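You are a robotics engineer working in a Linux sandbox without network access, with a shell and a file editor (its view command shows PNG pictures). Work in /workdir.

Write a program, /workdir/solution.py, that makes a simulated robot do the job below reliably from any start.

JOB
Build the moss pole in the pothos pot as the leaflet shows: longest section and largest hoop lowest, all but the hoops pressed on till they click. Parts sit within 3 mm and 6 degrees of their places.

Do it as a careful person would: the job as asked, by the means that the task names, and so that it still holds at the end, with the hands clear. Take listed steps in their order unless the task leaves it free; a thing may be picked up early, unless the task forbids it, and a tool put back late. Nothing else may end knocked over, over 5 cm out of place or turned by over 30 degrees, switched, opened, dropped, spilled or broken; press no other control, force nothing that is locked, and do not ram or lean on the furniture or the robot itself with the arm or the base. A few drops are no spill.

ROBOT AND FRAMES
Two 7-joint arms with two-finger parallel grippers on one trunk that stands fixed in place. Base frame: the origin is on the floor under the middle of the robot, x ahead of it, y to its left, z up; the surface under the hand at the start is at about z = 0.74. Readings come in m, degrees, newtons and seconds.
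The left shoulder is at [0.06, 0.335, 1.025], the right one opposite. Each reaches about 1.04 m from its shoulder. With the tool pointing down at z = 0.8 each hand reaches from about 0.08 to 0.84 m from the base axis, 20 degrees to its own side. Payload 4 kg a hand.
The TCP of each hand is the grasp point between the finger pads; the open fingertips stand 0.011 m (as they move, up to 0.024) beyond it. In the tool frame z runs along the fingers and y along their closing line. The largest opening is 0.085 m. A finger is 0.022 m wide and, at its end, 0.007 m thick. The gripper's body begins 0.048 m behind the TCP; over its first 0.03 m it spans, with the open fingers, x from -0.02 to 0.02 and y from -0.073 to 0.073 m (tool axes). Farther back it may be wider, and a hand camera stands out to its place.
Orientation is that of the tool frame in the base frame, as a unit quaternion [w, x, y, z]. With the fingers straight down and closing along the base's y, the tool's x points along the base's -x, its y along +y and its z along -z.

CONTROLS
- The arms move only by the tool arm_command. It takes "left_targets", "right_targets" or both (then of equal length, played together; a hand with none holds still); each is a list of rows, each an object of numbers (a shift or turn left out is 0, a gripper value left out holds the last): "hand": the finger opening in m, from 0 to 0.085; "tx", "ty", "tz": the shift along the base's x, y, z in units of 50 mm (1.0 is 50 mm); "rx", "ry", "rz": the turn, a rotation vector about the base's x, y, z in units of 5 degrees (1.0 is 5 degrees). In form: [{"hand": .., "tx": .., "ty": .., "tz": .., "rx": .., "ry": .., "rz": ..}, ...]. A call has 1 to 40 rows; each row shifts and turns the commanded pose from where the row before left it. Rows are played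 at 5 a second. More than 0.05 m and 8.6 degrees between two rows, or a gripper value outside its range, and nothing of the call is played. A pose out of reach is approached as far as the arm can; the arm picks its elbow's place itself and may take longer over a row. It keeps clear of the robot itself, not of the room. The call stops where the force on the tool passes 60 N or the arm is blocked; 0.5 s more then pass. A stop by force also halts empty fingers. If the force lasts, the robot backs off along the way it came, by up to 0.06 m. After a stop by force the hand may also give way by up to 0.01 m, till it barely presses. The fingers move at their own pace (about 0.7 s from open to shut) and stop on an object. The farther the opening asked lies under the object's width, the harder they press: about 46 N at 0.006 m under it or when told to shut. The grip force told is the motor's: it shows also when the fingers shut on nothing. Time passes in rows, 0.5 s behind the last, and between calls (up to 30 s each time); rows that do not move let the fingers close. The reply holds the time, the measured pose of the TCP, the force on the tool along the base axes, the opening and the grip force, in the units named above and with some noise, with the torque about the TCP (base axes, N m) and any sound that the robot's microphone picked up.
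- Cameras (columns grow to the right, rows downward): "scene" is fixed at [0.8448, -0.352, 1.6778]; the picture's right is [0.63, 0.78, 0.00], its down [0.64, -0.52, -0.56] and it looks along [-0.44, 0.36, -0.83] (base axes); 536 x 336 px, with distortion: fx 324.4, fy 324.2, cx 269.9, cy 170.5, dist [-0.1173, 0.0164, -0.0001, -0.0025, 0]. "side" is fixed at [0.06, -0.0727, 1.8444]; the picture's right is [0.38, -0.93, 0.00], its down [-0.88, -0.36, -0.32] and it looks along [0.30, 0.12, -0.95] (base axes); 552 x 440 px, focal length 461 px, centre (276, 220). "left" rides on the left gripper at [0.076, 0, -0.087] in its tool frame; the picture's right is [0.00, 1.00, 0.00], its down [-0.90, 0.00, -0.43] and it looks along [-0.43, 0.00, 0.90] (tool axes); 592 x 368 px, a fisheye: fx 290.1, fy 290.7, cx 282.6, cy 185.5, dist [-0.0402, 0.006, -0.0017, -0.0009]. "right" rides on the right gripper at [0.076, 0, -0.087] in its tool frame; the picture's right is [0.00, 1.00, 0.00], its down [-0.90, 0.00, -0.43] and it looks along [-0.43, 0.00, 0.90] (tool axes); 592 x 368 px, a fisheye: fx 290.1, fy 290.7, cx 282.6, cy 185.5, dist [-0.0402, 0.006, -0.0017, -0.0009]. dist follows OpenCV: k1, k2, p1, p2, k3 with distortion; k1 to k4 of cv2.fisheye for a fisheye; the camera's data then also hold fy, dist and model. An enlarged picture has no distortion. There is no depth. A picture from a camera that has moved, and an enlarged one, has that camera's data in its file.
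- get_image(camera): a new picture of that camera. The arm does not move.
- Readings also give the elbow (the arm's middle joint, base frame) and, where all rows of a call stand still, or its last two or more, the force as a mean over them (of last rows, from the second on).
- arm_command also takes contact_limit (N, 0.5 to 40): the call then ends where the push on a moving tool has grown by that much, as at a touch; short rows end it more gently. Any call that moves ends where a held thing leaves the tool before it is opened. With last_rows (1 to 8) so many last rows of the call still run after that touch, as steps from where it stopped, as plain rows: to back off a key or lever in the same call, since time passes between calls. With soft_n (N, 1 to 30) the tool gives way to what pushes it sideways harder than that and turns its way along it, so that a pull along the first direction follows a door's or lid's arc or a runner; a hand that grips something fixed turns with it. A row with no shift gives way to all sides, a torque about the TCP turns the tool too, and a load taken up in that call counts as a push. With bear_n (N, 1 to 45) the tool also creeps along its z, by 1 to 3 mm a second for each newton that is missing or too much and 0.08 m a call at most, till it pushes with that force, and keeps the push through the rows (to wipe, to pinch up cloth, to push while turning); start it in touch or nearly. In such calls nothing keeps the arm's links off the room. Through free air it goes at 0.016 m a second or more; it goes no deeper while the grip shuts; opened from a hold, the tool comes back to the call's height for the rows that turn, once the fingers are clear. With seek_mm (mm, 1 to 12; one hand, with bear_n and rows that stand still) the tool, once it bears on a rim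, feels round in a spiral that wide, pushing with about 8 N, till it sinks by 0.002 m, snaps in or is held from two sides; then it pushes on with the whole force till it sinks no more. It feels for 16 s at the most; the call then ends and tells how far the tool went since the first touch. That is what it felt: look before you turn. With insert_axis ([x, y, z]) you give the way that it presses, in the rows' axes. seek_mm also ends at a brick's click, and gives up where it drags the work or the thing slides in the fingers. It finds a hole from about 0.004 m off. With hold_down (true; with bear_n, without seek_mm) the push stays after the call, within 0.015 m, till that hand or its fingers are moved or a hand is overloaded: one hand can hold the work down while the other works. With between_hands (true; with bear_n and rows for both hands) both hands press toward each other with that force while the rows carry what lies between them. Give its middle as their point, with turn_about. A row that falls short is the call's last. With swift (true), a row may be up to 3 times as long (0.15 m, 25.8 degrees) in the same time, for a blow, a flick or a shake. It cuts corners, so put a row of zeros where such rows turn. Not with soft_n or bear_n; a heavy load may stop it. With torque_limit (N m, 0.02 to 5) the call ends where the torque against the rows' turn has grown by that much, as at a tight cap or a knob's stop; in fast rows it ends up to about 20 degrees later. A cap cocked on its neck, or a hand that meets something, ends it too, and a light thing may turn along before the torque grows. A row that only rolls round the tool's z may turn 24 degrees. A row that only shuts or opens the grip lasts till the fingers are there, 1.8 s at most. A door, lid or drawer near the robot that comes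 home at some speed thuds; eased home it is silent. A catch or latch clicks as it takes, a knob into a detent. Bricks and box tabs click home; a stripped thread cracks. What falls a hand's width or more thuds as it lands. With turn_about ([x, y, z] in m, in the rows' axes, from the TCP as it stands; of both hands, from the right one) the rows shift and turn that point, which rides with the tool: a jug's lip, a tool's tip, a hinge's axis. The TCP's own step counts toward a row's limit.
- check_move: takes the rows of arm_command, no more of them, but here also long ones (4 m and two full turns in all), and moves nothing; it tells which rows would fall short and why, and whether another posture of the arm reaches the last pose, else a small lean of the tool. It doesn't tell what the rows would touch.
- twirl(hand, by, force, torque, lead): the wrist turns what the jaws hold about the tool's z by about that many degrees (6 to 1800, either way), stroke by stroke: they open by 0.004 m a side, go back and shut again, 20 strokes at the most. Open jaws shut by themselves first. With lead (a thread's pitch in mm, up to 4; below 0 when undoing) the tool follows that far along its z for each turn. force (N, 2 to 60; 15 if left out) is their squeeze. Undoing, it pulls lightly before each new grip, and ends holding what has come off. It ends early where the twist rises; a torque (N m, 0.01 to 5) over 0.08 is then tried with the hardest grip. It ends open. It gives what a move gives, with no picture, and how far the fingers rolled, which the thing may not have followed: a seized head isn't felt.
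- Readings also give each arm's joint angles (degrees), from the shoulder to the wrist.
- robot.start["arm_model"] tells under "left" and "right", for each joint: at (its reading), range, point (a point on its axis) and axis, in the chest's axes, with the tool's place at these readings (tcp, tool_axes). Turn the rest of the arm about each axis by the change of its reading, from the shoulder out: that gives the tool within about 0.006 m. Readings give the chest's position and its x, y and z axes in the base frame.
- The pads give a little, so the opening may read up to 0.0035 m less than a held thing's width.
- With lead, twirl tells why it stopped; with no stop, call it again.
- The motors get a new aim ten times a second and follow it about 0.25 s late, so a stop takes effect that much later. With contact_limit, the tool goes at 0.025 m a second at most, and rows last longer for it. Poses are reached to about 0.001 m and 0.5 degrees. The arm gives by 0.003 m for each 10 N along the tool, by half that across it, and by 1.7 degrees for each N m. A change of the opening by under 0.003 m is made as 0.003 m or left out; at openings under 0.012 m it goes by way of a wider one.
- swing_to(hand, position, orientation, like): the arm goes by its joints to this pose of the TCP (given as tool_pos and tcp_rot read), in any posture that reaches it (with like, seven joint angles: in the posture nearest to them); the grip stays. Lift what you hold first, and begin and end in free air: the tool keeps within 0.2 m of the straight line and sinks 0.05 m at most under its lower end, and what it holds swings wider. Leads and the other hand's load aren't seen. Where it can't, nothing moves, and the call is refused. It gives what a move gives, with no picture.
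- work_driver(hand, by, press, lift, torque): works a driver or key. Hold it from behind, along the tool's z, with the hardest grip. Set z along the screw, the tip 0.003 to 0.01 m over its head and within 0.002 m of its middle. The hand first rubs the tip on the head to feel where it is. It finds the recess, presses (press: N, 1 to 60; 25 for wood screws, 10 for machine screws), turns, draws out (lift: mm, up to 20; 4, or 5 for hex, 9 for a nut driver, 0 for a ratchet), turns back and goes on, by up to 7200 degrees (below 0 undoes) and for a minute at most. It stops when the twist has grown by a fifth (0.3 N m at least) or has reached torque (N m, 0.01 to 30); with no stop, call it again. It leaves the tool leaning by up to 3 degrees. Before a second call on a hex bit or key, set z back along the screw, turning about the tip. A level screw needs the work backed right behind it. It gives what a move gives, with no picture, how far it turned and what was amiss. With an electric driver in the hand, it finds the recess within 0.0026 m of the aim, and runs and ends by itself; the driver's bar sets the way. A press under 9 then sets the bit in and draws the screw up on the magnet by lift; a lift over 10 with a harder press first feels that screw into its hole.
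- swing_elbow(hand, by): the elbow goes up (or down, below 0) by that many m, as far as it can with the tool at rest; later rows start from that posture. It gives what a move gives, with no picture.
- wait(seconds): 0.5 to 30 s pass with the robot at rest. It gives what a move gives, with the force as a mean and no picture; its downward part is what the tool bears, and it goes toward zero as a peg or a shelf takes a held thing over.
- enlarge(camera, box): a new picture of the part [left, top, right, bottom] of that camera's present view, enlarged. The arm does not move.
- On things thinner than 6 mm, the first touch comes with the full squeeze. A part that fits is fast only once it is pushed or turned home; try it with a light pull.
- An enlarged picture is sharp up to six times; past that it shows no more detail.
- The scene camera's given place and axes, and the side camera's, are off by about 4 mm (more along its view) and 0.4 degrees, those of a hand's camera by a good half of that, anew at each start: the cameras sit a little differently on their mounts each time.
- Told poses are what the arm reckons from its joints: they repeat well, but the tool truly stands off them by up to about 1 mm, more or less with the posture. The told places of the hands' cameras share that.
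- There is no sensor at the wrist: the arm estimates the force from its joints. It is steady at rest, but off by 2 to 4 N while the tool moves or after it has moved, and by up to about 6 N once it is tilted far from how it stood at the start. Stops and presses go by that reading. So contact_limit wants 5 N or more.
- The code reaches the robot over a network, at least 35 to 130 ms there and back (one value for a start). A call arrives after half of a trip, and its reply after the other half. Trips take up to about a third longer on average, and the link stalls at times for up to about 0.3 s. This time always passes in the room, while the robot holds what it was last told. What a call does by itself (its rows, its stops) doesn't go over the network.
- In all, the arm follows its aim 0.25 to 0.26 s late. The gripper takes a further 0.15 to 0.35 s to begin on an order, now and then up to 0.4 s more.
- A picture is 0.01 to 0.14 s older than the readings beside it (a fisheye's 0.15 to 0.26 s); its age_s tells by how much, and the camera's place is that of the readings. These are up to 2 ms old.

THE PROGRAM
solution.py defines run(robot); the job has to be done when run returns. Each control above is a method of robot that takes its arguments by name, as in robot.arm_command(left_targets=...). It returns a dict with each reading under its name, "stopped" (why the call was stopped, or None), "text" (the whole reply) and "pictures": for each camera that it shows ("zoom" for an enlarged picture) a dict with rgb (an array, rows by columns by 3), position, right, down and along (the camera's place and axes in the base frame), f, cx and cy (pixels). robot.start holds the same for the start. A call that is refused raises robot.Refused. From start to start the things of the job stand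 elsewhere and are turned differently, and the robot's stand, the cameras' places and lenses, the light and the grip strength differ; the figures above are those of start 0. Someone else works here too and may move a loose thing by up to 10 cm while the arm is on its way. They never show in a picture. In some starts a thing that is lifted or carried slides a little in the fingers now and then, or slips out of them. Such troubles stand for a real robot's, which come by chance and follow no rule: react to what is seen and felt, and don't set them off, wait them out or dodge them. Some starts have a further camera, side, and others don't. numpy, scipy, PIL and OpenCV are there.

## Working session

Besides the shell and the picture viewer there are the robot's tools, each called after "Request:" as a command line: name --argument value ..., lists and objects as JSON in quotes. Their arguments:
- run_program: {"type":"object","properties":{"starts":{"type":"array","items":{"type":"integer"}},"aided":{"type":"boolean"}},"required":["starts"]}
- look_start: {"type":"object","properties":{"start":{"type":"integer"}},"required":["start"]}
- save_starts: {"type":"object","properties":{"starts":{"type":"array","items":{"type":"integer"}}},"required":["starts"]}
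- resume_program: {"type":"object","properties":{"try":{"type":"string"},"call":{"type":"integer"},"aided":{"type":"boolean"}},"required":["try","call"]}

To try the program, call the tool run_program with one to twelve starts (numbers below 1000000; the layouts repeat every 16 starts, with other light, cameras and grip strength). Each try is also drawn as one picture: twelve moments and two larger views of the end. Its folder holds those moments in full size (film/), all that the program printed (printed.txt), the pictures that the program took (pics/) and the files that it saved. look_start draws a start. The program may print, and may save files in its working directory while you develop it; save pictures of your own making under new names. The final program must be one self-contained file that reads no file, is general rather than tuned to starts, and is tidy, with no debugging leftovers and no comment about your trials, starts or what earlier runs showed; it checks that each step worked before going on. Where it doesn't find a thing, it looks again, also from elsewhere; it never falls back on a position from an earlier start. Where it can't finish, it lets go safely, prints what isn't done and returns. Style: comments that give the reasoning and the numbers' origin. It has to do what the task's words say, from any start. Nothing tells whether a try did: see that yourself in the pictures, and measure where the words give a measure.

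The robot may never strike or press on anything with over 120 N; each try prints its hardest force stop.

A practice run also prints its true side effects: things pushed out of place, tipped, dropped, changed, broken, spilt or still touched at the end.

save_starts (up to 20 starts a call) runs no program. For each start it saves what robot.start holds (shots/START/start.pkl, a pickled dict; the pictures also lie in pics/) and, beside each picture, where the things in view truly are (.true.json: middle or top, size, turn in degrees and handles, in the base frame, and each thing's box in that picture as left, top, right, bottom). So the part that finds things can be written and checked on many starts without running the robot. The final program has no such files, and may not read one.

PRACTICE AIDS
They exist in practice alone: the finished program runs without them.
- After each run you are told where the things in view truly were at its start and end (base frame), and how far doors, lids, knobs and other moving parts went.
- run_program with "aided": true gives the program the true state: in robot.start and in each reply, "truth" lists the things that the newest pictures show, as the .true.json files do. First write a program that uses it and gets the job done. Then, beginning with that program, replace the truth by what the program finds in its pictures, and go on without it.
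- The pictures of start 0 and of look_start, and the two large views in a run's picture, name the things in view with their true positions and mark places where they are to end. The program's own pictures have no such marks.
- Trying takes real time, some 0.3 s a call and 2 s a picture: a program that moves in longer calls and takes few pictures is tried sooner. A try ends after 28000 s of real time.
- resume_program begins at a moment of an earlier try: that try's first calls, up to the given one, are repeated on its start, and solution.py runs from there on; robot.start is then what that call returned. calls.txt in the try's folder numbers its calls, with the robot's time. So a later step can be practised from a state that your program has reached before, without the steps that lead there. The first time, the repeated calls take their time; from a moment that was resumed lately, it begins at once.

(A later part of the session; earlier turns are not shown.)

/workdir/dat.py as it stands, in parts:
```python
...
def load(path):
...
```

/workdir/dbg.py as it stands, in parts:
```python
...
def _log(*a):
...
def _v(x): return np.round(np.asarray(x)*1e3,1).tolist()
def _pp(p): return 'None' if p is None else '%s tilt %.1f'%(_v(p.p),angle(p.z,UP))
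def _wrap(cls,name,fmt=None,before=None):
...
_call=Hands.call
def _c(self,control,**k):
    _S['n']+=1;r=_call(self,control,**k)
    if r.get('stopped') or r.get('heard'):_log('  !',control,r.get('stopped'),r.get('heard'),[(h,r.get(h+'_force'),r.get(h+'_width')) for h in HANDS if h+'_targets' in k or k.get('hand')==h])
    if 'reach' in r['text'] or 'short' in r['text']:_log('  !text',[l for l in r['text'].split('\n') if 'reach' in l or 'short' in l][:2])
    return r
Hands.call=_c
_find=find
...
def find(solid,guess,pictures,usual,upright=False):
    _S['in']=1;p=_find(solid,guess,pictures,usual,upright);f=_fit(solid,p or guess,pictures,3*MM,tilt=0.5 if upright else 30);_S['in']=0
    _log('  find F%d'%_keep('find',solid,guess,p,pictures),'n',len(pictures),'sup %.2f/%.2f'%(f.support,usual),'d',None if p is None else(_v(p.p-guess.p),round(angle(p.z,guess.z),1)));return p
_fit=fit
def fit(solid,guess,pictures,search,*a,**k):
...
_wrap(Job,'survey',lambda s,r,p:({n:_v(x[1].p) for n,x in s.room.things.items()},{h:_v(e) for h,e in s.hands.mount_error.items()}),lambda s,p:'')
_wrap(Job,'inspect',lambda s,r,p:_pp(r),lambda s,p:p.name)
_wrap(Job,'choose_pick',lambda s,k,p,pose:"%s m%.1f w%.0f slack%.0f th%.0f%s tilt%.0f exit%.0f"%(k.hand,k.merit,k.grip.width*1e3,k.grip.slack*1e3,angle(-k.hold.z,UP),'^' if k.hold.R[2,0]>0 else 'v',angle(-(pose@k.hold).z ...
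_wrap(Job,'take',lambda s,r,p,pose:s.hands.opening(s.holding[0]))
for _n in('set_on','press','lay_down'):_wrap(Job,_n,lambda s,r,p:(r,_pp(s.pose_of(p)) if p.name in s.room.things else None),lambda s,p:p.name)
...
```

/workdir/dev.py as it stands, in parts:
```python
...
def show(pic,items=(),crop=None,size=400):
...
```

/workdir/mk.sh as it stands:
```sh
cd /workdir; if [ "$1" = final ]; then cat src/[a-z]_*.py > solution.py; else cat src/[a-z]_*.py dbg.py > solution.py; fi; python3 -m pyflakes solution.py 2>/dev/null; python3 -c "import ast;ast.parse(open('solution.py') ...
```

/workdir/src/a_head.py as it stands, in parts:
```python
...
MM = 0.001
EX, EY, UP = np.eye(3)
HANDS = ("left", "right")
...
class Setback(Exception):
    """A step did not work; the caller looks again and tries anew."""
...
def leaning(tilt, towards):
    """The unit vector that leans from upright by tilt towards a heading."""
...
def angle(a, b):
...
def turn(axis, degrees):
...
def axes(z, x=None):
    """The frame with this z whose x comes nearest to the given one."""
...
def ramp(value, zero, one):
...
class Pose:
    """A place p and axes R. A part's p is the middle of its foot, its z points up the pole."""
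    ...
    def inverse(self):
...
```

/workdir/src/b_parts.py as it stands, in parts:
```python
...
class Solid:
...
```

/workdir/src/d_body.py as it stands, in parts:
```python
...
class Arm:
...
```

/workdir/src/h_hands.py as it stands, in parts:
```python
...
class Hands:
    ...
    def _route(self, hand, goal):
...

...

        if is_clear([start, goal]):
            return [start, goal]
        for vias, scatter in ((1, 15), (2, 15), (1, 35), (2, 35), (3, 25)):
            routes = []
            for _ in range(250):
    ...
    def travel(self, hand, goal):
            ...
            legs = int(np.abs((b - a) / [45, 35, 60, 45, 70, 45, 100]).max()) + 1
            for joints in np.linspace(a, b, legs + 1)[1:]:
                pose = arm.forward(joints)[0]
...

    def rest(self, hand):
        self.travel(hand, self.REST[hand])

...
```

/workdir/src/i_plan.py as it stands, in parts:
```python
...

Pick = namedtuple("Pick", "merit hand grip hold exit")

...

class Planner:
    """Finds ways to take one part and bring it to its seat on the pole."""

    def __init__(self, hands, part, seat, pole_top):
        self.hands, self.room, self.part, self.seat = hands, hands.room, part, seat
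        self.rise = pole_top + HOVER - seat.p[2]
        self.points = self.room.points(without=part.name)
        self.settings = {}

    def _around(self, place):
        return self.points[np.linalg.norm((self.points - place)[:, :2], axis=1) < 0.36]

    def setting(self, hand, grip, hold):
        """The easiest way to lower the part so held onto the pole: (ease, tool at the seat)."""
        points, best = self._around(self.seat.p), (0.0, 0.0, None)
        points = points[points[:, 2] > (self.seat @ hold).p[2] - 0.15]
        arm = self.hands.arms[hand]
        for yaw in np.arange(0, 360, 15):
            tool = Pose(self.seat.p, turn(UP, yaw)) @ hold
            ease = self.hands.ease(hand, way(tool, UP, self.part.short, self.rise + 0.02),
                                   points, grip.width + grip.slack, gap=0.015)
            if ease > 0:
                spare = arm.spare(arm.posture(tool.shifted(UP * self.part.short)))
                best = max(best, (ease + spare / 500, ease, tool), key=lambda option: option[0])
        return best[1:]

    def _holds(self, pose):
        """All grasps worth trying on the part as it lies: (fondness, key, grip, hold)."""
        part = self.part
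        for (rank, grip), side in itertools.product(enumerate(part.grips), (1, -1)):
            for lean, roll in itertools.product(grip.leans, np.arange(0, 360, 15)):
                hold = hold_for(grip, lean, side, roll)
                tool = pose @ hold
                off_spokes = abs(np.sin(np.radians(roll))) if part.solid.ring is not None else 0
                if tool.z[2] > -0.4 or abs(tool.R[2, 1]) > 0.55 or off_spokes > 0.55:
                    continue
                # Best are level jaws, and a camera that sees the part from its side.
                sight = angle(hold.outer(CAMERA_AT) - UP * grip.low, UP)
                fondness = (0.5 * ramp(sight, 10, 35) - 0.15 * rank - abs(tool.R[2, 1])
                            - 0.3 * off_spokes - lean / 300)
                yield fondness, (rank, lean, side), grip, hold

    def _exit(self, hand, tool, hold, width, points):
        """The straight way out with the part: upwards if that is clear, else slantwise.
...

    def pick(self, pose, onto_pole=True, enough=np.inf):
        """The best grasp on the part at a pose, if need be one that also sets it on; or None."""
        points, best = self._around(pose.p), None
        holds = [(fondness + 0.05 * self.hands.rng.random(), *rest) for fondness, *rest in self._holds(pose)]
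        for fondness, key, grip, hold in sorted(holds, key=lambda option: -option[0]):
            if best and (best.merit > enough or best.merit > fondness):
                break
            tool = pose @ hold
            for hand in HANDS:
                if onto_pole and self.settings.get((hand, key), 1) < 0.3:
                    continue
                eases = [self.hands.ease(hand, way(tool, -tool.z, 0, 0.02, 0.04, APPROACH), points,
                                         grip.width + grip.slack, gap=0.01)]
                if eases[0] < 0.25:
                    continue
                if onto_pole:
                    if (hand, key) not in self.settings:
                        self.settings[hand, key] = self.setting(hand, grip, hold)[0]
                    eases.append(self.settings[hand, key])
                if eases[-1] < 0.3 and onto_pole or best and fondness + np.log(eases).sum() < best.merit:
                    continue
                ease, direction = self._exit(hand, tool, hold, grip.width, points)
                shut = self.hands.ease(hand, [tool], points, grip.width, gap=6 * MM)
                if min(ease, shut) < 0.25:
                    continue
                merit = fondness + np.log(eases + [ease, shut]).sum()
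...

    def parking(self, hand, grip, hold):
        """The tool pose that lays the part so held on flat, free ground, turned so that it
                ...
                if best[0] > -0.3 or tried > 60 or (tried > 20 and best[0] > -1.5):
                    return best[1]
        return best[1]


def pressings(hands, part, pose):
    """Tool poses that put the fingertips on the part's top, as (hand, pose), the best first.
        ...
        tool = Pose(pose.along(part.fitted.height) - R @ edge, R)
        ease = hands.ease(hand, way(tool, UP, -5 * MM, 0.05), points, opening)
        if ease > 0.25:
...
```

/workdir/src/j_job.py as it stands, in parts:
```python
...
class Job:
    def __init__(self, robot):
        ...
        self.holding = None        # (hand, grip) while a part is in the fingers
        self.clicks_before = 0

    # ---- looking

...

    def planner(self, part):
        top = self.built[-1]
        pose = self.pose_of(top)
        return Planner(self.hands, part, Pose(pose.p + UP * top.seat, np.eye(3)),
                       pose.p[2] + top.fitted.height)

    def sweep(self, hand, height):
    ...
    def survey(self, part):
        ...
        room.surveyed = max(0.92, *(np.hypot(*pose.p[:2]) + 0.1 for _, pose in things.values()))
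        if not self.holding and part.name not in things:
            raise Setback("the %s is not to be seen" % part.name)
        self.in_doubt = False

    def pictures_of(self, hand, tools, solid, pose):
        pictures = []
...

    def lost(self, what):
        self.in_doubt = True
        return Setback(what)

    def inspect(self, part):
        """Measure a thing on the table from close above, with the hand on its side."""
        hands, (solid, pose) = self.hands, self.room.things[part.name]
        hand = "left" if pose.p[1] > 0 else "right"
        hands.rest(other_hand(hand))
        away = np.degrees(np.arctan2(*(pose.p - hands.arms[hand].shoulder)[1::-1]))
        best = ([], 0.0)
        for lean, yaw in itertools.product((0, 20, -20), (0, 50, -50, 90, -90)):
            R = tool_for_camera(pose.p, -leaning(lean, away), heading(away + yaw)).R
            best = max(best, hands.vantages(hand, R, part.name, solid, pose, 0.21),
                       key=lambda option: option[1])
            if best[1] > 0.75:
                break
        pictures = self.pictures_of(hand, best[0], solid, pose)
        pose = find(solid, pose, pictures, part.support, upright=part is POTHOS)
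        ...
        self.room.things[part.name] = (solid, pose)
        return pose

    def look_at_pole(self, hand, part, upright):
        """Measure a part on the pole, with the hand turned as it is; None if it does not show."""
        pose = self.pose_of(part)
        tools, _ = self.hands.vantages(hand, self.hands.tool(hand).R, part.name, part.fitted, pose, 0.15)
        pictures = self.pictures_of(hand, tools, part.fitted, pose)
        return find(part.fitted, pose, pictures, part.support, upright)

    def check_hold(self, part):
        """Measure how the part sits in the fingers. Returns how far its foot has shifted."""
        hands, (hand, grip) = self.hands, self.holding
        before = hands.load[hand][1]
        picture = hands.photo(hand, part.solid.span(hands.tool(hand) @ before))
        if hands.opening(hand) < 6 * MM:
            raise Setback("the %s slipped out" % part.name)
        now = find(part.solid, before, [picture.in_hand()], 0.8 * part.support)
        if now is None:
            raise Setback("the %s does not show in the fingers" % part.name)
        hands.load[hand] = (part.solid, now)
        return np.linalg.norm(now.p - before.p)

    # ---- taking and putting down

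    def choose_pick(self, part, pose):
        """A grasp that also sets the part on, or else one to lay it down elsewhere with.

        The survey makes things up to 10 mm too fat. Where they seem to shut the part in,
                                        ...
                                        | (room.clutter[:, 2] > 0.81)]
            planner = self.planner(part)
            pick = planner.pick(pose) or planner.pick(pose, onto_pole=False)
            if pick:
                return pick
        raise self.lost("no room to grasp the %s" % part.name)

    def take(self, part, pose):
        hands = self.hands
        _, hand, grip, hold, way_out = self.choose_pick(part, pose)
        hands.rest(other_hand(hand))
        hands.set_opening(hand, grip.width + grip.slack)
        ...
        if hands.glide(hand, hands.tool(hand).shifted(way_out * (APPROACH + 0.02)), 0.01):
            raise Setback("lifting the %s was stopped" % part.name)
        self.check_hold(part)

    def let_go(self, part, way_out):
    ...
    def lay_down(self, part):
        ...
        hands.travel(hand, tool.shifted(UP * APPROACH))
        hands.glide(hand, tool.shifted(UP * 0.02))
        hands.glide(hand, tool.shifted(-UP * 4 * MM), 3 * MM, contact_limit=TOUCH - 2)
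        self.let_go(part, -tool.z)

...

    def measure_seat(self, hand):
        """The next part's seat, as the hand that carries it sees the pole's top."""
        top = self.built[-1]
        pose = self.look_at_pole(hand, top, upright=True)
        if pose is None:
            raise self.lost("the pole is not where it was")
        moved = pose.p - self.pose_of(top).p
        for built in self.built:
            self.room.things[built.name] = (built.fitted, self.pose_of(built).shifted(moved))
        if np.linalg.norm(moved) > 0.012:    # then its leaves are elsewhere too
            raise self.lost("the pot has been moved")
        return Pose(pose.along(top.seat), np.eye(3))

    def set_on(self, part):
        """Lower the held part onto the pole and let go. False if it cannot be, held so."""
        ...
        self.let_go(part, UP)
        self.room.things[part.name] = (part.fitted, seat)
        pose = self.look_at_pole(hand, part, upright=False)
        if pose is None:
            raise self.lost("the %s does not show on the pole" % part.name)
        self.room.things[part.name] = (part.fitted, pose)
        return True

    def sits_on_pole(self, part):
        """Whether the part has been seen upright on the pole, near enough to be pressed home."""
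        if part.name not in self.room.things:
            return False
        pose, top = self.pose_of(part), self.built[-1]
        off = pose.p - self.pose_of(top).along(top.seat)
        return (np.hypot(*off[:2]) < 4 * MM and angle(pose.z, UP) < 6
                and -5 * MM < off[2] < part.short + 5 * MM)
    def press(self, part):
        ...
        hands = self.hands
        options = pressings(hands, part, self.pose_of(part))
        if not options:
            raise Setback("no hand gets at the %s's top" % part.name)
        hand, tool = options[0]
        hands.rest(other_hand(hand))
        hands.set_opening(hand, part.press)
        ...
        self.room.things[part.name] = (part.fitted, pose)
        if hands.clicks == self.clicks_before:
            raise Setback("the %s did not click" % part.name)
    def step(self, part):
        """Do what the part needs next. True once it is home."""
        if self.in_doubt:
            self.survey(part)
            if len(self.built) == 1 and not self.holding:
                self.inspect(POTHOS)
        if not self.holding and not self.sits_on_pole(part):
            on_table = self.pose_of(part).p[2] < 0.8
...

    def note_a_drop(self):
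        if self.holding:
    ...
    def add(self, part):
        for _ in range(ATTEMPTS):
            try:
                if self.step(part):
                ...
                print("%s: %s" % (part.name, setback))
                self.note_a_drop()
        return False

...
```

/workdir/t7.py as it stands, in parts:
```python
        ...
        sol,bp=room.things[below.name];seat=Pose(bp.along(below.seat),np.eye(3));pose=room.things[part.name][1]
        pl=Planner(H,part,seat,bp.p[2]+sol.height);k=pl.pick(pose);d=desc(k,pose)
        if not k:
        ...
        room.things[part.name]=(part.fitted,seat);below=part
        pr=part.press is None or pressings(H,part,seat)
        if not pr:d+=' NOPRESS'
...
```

```bash
cd /workdir; python3 - <<'E'
s=open('src/i_plan.py').read()
a=s.index('class Planner');b=s.index('    def _exit')
s=s[:a]+'''class Planner:
    """Finds ways to take one part and bring it to its seat on the pole.

    whim is the weight of chance in the choices; raised after a setback, it keeps the same
    failing choice from coming up again and again.
    """

    def __init__(self, hands, part, seat, pole_top, whim):
        self.hands, self.room, self.part, self.seat = hands, hands.room, part, seat
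        self.rise = pole_top + HOVER - seat.p[2]
        self.points = self.room.points(without=part.name)
        self.chance = lambda: whim * hands.rng.random()
        self.settings = {}

    def _around(self, place):
        return self.points[np.linalg.norm((self.points - place)[:, :2], axis=1) < 0.36]

    def in_sight(self, grip, hold):
        """Whether the hand's camera sees half the outline of the part so held. With less,
        its tilt in the fingers cannot be told."""
        points, _, _, behind, ahead = self.part.solid.contour(hold.outer(CAMERA_AT), 3 * MM)
        outline = hold.inner(points[(behind == ANY) | (ahead == ANY)])
        return hand_hides(CAMERA_AT, outline, grip.width, None).mean() < 0.5

    def setting(self, hand, grip, hold):
        """The easiest way to lower the part so held onto the pole: (ease, tool at the seat)."""
        points, best = self._around(self.seat.p), (0.0, 0.0, None)
        points = points[points[:, 2] > (self.seat @ hold).p[2] - 0.15]
        arm = self.hands.arms[hand]
        for yaw in np.arange(0, 360, 15) if self.in_sight(grip, hold) else []:
            tool = Pose(self.seat.p, turn(UP, yaw)) @ hold
            ease = self.hands.ease(hand, way(tool, UP, self.part.short, self.rise + 0.02),
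                                   points, grip.width + grip.slack, gap=0.015)
            if ease > 0:
                spare = arm.spare(arm.posture(tool.shifted(UP * self.part.short)))
                best = max(best, (ease * (1 + spare / 300 - self.chance() / 4), ease, tool),
                           key=lambda option: option[0])
        return best[1:]

    def _grasps(self, pose):
        """All grasps worth trying on the part as it lies, the most liked first."""
        part, grasps = self.part, []
        # A hand that reaches across the body crowds the other arm and the pole.
        across = {"left": -pose.p[1], "right": pose.p[1]}
        liking = {hand: -2.5 * max(across[hand], 0) - self.chance() for hand in HANDS}
        for (rank, grip), side in itertools.product(enumerate(part.grips), (1, -1)):
            for lean, roll in itertools.product(grip.leans, np.arange(0, 360, 15)):
                hold = hold_for(grip, lean, side, roll)
                R = pose.R @ hold.R
                off_spokes = abs(np.sin(np.radians(roll))) if part.solid.ring is not None else 0
                if R[2, 2] > -0.4 or abs(R[2, 1]) > 0.55 or off_spokes > 0.55:
                    continue
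                # Best are level jaws, and a camera that sees the part from its side.
                sight = angle(hold.outer(CAMERA_AT) - UP * grip.low, UP)
                fondness = (0.5 * ramp(sight, 10, 35) - 0.15 * rank - abs(R[2, 1])
                            - 0.3 * off_spokes - lean / 300 - self.chance())
                grasps += [(Pick(fondness + liking[hand], hand, grip, hold, None), (hand, rank, lean, side))
                           for hand in HANDS]
        return sorted(grasps, key=lambda grasp: -grasp[0].merit)

'''+s[b:]
a=s.index('    def pick(self');b=s.index('    def parking')
s=s[:a]+'''    def pick(self, pose, onto_pole=True, enough=np.inf):
        """The best grasp on the part at a pose, if need be one that also sets it on; or None.
        Each stage that is not wholly easy lowers a grasp's merit."""
        points, best = self._around(pose.p), None
        for (merit, hand, grip, hold, _), kind in self._grasps(pose):
            if best and best.merit > min(enough, merit):
                break
            if onto_pole and self.settings.get(kind, 1) < 0.3:
                continue
            tool = pose @ hold
            eases = [self.hands.ease(hand, way(tool, -tool.z, 0, 0.02, 0.04, APPROACH), points,
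                                     grip.width + grip.slack, gap=0.01)]
            if onto_pole and eases[0] > 0.25:
                if kind not in self.settings:
                    self.settings[kind] = self.setting(hand, grip, hold)[0]
                eases.append(self.settings[kind])
            if min(eases) <= 0.25 or (best and merit + np.log(eases).sum() < best.merit):
                continue
            ease, way_out = self._exit(hand, tool, hold, grip.width, points)
            eases += [ease, self.hands.ease(hand, [tool], points, grip.width, gap=6 * MM)]
            if min(eases) > 0.25 and (not best or merit + np.log(eases).sum() > best.merit):
                best = Pick(merit + np.log(eases).sum(), hand, grip, hold, way_out)
        return best

'''+s[b:]
s=s.replace('"merit hand grip hold exit"','"merit hand grip hold way_out"')
a=s.index('def pressings')
s=s[:a]+'''    def pressing(self, pose):
        """The hand and the tool pose that put the fingertips on the part's top; or None.
        A leaning tool presses with the lower edge of its tips."""
        hands, part, options = self.hands, self.part, []
        points = self.points[self.points[:, 2] > pose.p[2] - 0.05]
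        for hand, lean, yaw in itertools.product(HANDS, (0, 10, -10, 18, -18, 26, -26), range(0, 360, 30)):
            R = axes(-leaning(lean, yaw), leaning(lean + 90, yaw))
            edge = [np.sign(lean) * (PAD_HALF - MM), 0, tip_reach(part.press)]
            tool = Pose(pose.along(part.fitted.height) - R @ edge, R)
            ease = hands.ease(hand, way(tool, UP, -5 * MM - part.short, 0.05), points, part.press)
            if ease > 0.25:
                effort = np.abs(hands.arms[hand].posture(tool) - hands.joints(hand)).max()
                options.append((ease - abs(lean) / 60 - effort / 1000 - self.chance() / 4, hand, tool))
        return max(options, key=lambda option: option[0])[1:] if options else None
'''
s=s.replace('''        return best[1]


    def pressing''','''        return best[1]

    def pressing''').replace("way(tool, UP, -5 * MM - part.short, 0.05)","way(tool, UP, -5 * MM, 0.05)")
open('src/i_plan.py','w').write(s)
s=open('t7.py').read()
s=s.replace("bp.p[2]+sol.height)","bp.p[2]+sol.height,0.05)").replace("pressings(H,part,seat)","pl.pressing(seat)").replace("k.exit","k.way_out")
open('t7.py','w').write(s)
s=open('dbg.py').read()
s=s.replace("k.exit","k.way_out").replace("round(angle(p.z,guess.z),1)","float(round(angle(p.z,guess.z),1))").replace("r.get('stopped'),r.get('heard')","(r.get('stopped') or '').split('; the comm')[0][11:100].replace('the force on the tool changed by as much as was asked','TOUCH'),r.get('heard')")
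open('dbg.py','w').write(s)

s=open('src/h_hands.py').read()
s=s.replace('''        if is_clear([start, goal]):
            return [start, goal]
        for vias, scatter in ((1, 15), (2, 15), (1, 35), (2, 35), (3, 25)):
''','''        def lifted(end, by):
            """Above an end of the way, and drawn in towards the shoulder to stay in reach."""
            inwards = (arm.shoulder - end.p) * [1, 1, 0]
            postures = (arm.posture(end.shifted(UP * by + inwards * share)) for share in (0, 0.1, 0.2))
            return [joints for joints in postures if joints is not None][:1]

        for by in (0, 0.05, 0.12, 0.2):
            stops = [start, *(lifted(end, by)[0] for end, _ in ends if by and lifted(end, by)), goal]
            if is_clear(stops):
                return stops
        for vias, scatter in ((1, 15), (2, 15), (1, 35), (2, 35), (3, 25)):
''')
s=s.replace('''            stops = [start, *(lifted(end, by)[0] for end, _ in ends if by and lifted(end, by)), goal]
''','''            stops = [start, *(via for end, _ in ends if by for via in lifted(end, by)), goal]
''')
a=s.index('            for joints in np.linspace(a, b, legs + 1)[1:]:');b=s.index('    def rest(self')
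s=s[:a]+'''            ends = np.linspace(a, b, legs + 1)
            for start, end in zip(ends, ends[1:]):
                stopped = self._swing(hand, start, end)
                if stopped:
                    raise Setback("the %s arm was %s" % (hand, stopped))

    def _swing(self, hand, start, end):
        """One leg. If the arm's own planner declines it, short straight moves follow it."""
        arm = self.arms[hand]
        pose = arm.forward(end)[0]
        x, y, z, w = Rotation.from_matrix(pose.R).as_quat().tolist()
        try:
            return self.call("swing_to", hand=hand, position=pose.p.tolist(),
                             orientation=[w, x, y, z], like=end.tolist())["stopped"]
        except self.robot.Refused:
            for joints in np.linspace(start, end, 5)[1:]:
                pose = arm.forward(joints)[0]
                stopped = self.glide(hand, pose)
                if stopped or np.linalg.norm(self.tool(hand).p - pose.p) > 0.01:
                    return stopped or "held back by its own limits"
        return None

'''+s[b:]
open('src/h_hands.py','w').write(s)

s=open('src/j_job.py').read()
s=s.replace('''        self.clicks_before = 0

''','''        self.clicks_before = 0     # the count when the part at hand was lowered onto the pole
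        self.setbacks = 0          # with the part at hand

''')
s=s.replace('''    def planner(self, part):
        top = self.built[-1]
        pose = self.pose_of(top)
        return Planner(self.hands, part, Pose(pose.p + UP * top.seat, np.eye(3)),
                       pose.p[2] + top.fitted.height)
''','''    def seat(self):
        """Where the next part belongs."""
        return Pose(self.pose_of(self.built[-1]).along(self.built[-1].seat), np.eye(3))

    def planner(self, part):
        top = self.built[-1]
        return Planner(self.hands, part, self.seat(), self.pose_of(top).p[2] + top.fitted.height,
                       0.05 + 0.2 * self.setbacks)
''')
s=s.replace('''        if not self.holding and part.name not in things:
            raise Setback("the %s is not to be seen" % part.name)
        self.in_doubt = False
''','''        if not self.holding and part.name not in things:    # then it may be on the pole
            things[part.name] = (part.fitted, self.seat())
        self.in_doubt = False
''')
s=s.replace('"""Measure a thing on the table from close above, with the hand on its side."""','"""Measure a thing from close above, with the hand on its side."""')
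s=s.replace("itertools.product((0, 20, -20), (0, 50, -50, 90, -90))","itertools.product((0, 20, -20, -45), (0, 50, -50, 90, -90, 180))")
s=s.replace('''        return pose

    def look_at_pole(self, hand, part, upright):
        """Measure a part on the pole, with the hand turned as it is; None if it does not show."""
        pose = self.pose_of(part)
        tools, _ = self.hands.vantages(hand, self.hands.tool(hand).R, part.name, part.fitted, pose, 0.15)
        pictures = self.pictures_of(hand, tools, part.fitted, pose)
        return find(part.fitted, pose, pictures, part.support, upright)
''','''
    def look_at_pole(self, hand, part):
        """Measure a part on the pole, with the hand turned as it is."""
        pose = self.pose_of(part)
        tools, _ = self.hands.vantages(hand, self.hands.tool(hand).R, part.name, part.fitted, pose, 0.15)
        pictures = self.pictures_of(hand, tools, part.fitted, pose)
        self.measure(part, part.fitted, pictures)
''')
a=s.index("        pictures = self.pictures_of(hand, best[0], solid, pose)");b=s.index("    def look_at_pole")
s=s[:a]+'''        self.measure(part, solid, hand, best[0])

'''+s[b:]
s=s.replace('''        pose = self.pose_of(part)
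        tools, _ = self.hands.vantages(hand, self.hands.tool(hand).R, part.name, part.fitted, pose, 0.15)
        pictures = self.pictures_of(hand, tools, part.fitted, pose)
        self.measure(part, part.fitted, pictures)
''','''        tools, _ = self.hands.vantages(hand, self.hands.tool(hand).R, part.name, part.fitted,
                                       self.pose_of(part), 0.15)
        self.measure(part, part.fitted, hand, tools)
''')
a=s.index("    def pictures_of");b=s.index("    def inspect")
s=s[:a]+'''    def lost(self, what):
        self.in_doubt = True
        return Setback(what)

    def measure(self, part, solid, hand, tools):
        """Take pictures from the tool poses, and set the thing's pose in the room right."""
        pose, pictures = self.pose_of(part), []
        for tool in tools:
            self.hands.travel(hand, tool)
            pictures.append(self.hands.photo(hand, solid.span(pose)))
        pose = find(solid, pose, pictures, part.support, upright=part in self.built)
        if pose is None:
            raise self.lost("the %s is not where it should be" % part.name)
        if solid.ring is not None:
            pose = along_spokes(solid, pose, pictures)
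        self.room.things[part.name] = (solid, pose)

'''+s[b:]
a=s.index("    def check_hold");b=s.index("    # ---- taking")
s=s[:a]+'''    def check_hold(self, part):
        """Measure how the part sits in the fingers. Returns how far its foot has shifted."""
        hands, (hand, grip), solid = self.hands, self.holding, part.solid
        before, tool, usual = hands.load[hand][1], hands.tool(hand), 0.8 * part.support
        now = find(solid, before, [hands.photo(hand, solid.span(tool @ before)).in_hand()], usual)
        if now is None and hands.opening(hand) > 6 * MM:    # it may have swivelled between the pads
            pads = Pose(UP * (tip_reach(grip.width) - PAD_OVER), np.eye(3))
            guesses = [Pose(pads.p, turn(EY, by)) @ pads.inverse() @ before for by in range(-90, 91, 15)]
            view = hands.photo(hand, np.concatenate([solid.span(tool @ g) for g in guesses])).in_hand()
            best = max((fit(solid, g, [view], 0.012) for g in guesses), key=lambda result: result.support)
            now = find(solid, best.pose, [view], usual)
        if now is None:
            raise Setback("the %s does not show in the fingers" % part.name)
        hands.load[hand] = (solid, now)
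        return np.linalg.norm(now.p - before.p)

'''+s[b:]
s=s.replace('''    def take(self, part, pose):
        hands = self.hands
''','''    def take(self, part):
        hands, pose = self.hands, self.pose_of(part)
''')
s=s.replace('''            raise Setback("lifting the %s was stopped" % part.name)
        self.check_hold(part)
''','''            raise Setback("lifting the %s was stopped" % part.name)
''')
s=s.replace('''        hands.glide(hand, tool.shifted(UP * 0.02))
        hands.glide(hand, tool.shifted(-UP * 4 * MM), 3 * MM, contact_limit=TOUCH - 2)
''','''        hands.glide(hand, tool.shifted(-UP * 4 * MM), 3 * MM, contact_limit=TOUCH - 2)
''')
a=s.index("    def measure_seat");b=s.index("    def set_on")
s=s[:a]+'''    def measure_seat(self, hand):
        """The next part's seat, as the hand that carries it sees the pole's top."""
        top = self.built[-1]
        before = self.pose_of(top)
        self.look_at_pole(hand, top)
        moved = self.pose_of(top).p - before.p
        for built in self.built[:-1]:
            self.room.things[built.name] = (built.fitted, self.pose_of(built).shifted(moved))
        if np.linalg.norm(moved) > 0.012:    # then its leaves are elsewhere too
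            raise self.lost("the pot has been moved")
        return self.seat()

'''+s[b:]
s=s.replace('''        planner = self.planner(part)
        ease, tool = planner.setting(''','''        planner = self.planner(part)
        if planner.in_sight(grip, hands.load[hand][1].inverse()):
            self.check_hold(part)
        ease, tool = planner.setting(''')
a=s.index("        self.room.things[part.name] = (part.fitted, seat)");b=s.index("        return True\n\n    def sits")
s=s[:a]+'''        self.room.things[part.name] = (part.fitted, seat)
        self.look_at_pole(hand, part)
'''+s[b:]
s=s.replace('''        pose, top = self.pose_of(part), self.built[-1]
        off = pose.p - self.pose_of(top).along(top.seat)
''','''        pose = self.pose_of(part)
        off = pose.p - self.seat().p
''').replace('''        if part.name not in self.room.things:
            return False
''','')
s=s.replace('''        options = pressings(hands, part, self.pose_of(part))
        if not options:
            raise Setback("no hand gets at the %s's top" % part.name)
        hand, tool = options[0]
''','''        choice = self.planner(part).pressing(self.pose_of(part))
        if choice is None:
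            raise self.lost("no hand gets at the %s's top" % part.name)
        hand, tool = choice
''')
a=s.index("        pose = self.look_at_pole(hand, part, upright=False)");b=s.index("        if hands.clicks == self.clicks_before:")
s=s[:a]+"        self.look_at_pole(hand, part)\n"+s[b:]
a=s.index("        if not self.holding and not self.sits_on_pole(part):");b=s.index("    def note_a_drop")
s=s[:a]+'''        if not self.holding:
            self.inspect(part)
            if not self.sits_on_pole(part):
                self.take(part)
        if self.holding and not self.set_on(part):
            self.lay_down(part)
            return False
        if self.sits_on_pole(part) and part.press and self.hands.clicks == self.clicks_before:
            self.press(part)
        return self.sits_on_pole(part)

'''.replace("part.press and","part.press is not None and")+s[b:]
s=s.replace('''        if self.in_doubt:
            self.survey(part)''','''        if self.in_doubt or not (self.holding or part.name in self.room.things):
            self.survey(part)''')
s=s.replace('''        for _ in range(ATTEMPTS):
''','''        self.setbacks, self.clicks_before = 0, self.hands.clicks
        for _ in range(ATTEMPTS):
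''').replace('''                self.note_a_drop()
''','''                self.setbacks += 1
                self.note_a_drop()
''')
open('src/j_job.py','w').write(s)
s=open('dbg.py').read()
s=s.replace("_wrap(Job,'inspect',lambda s,r,p:_pp(r),","_wrap(Job,'inspect',lambda s,r,p:_pp(s.pose_of(p)),").replace("lambda s,r,p,pose:s.hands.opening","lambda s,r,p:s.hands.opening")
s=s.replace("    _S['n']+=1;r=_call(self,control,**k)\n","    _S['n']+=1\n    try:r=_call(self,control,**k)\n    except self.robot.Refused as e:\n        _S['n']-=0;_log('  !REFUSED',control,str(e)[:60],k.get('like') and np.round(k['like']).tolist(),k.get('position') and _v(k['position']));raise\n")
open('dbg.py','w').write(s)
E
sh mk.sh; python3 -c "import solution"; export OMP_NUM_THREADS=1; (timeout 575 python3 t7.py 0 1 2 3 4 5 6 > /tmp/a.txt 2>&1 & timeout 575 python3 t7.py 15 8 9 10 11 12 13 > /tmp/b.txt 2>&1; wait); cat /tmp/a.txt /tmp/b.txt | grep -v off | tr '|' '\n' | grep -E '^[0-9]|None|STAGE|m-[1-9]|Error|line' | tr '\n' '|'
```

```text
0 12s sta l m-0.2 w18 th40v tilt21 |1 10s sta l m-2.0 w18n th50v tilt48 | lon l m-1.1 w45 th90v tilt1 |2 13s sta l m-1.2 w18 th80v tilt10 |3 12s sta r m-0.6 w18 th70v tilt19 | sma l m-1.1 w36 th12v tilt22 |4 10s sta STAGE l m-0.2 w18 th90v tilt15 -> l m0.4 w18 th30v tilt39 | lon STAGE None |5 9s sta l m-0.0 w18 th70v tilt13 |6 11s sta l m0.1 w18 th70v tilt20 |15 10s sta l m-1.3 w18n th80v tilt18 |8 12s sta l m-0.6 w18 th30v tilt61 |9 12s sta l m-3.2 w18 th80v tilt18 slant |10 8s sta l m-0.4 w18n th70v tilt20 |11 11s sta r m-0.6 w18 th80v tilt28 | sho l m-2.8 w45n th80^ tilt18 slant |12 11s sta l m-0.8 w18 th50v tilt42 |13 12s sta STAGE r m-0.6 w18 th70v tilt12 -> l m-0.1 w18 th60v tilt9 |
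```

```bash
cd /workdir; python3 - <<'E'
s=open('src/j_job.py').read()
s=s.replace('''        """A grasp that also sets the part on, or else one to lay it down elsewhere with.
''','''        """A grasp, and whether it is to set the part on. Where none serves well for that, the
        part is first laid down elsewhere.
''')
s=s.replace('''            pick = planner.pick(pose) or planner.pick(pose, onto_pole=False)
            if pick:
                return pick
''','''            direct, any_grasp = planner.pick(pose), planner.pick(pose, onto_pole=False)
            if direct and (any_grasp is None or direct.merit > any_grasp.merit - 1.5):
                return direct, True
            if any_grasp:
                return any_grasp, False
''')
s=s.replace("        _, hand, grip, hold, way_out = self.choose_pick(part, pose)\n","        (_, hand, grip, hold, way_out), direct = self.choose_pick(part, pose)\n")
s=s.replace('''            raise Setback("lifting the %s was stopped" % part.name)
''','''            raise Setback("lifting the %s was stopped" % part.name)
        return direct
''').replace('''    def take(self, part):
''','''    def take(self, part):
        """Pick the part up. Returns whether the grasp is meant for setting it on."""
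''')
s=s.replace('''        if not self.holding:
            self.inspect(part)
            if not self.sits_on_pole(part):
                self.take(part)
        if self.holding and not self.set_on(part):
''','''        direct = True
        if not self.holding:
            self.inspect(part)
            if not self.sits_on_pole(part):
                direct = self.take(part)
        if self.holding and not (direct and self.set_on(part)):
''')
open('src/j_job.py','w').write(s)
s=open('dbg.py').read()
s=s.replace("_wrap(Job,'choose_pick',lambda s,k,p,pose:","_wrap(Job,'choose_pick',lambda s,r,p,pose:(lambda k:('' if r[1] else 'STAGE ')+").replace("angle(k.way_out,UP)))","angle(k.way_out,UP)))(r[0]))")
open('dbg.py','w').write(s)
E
sh mk.sh; python3 -c "import solution"
```

```text
(no output)
```

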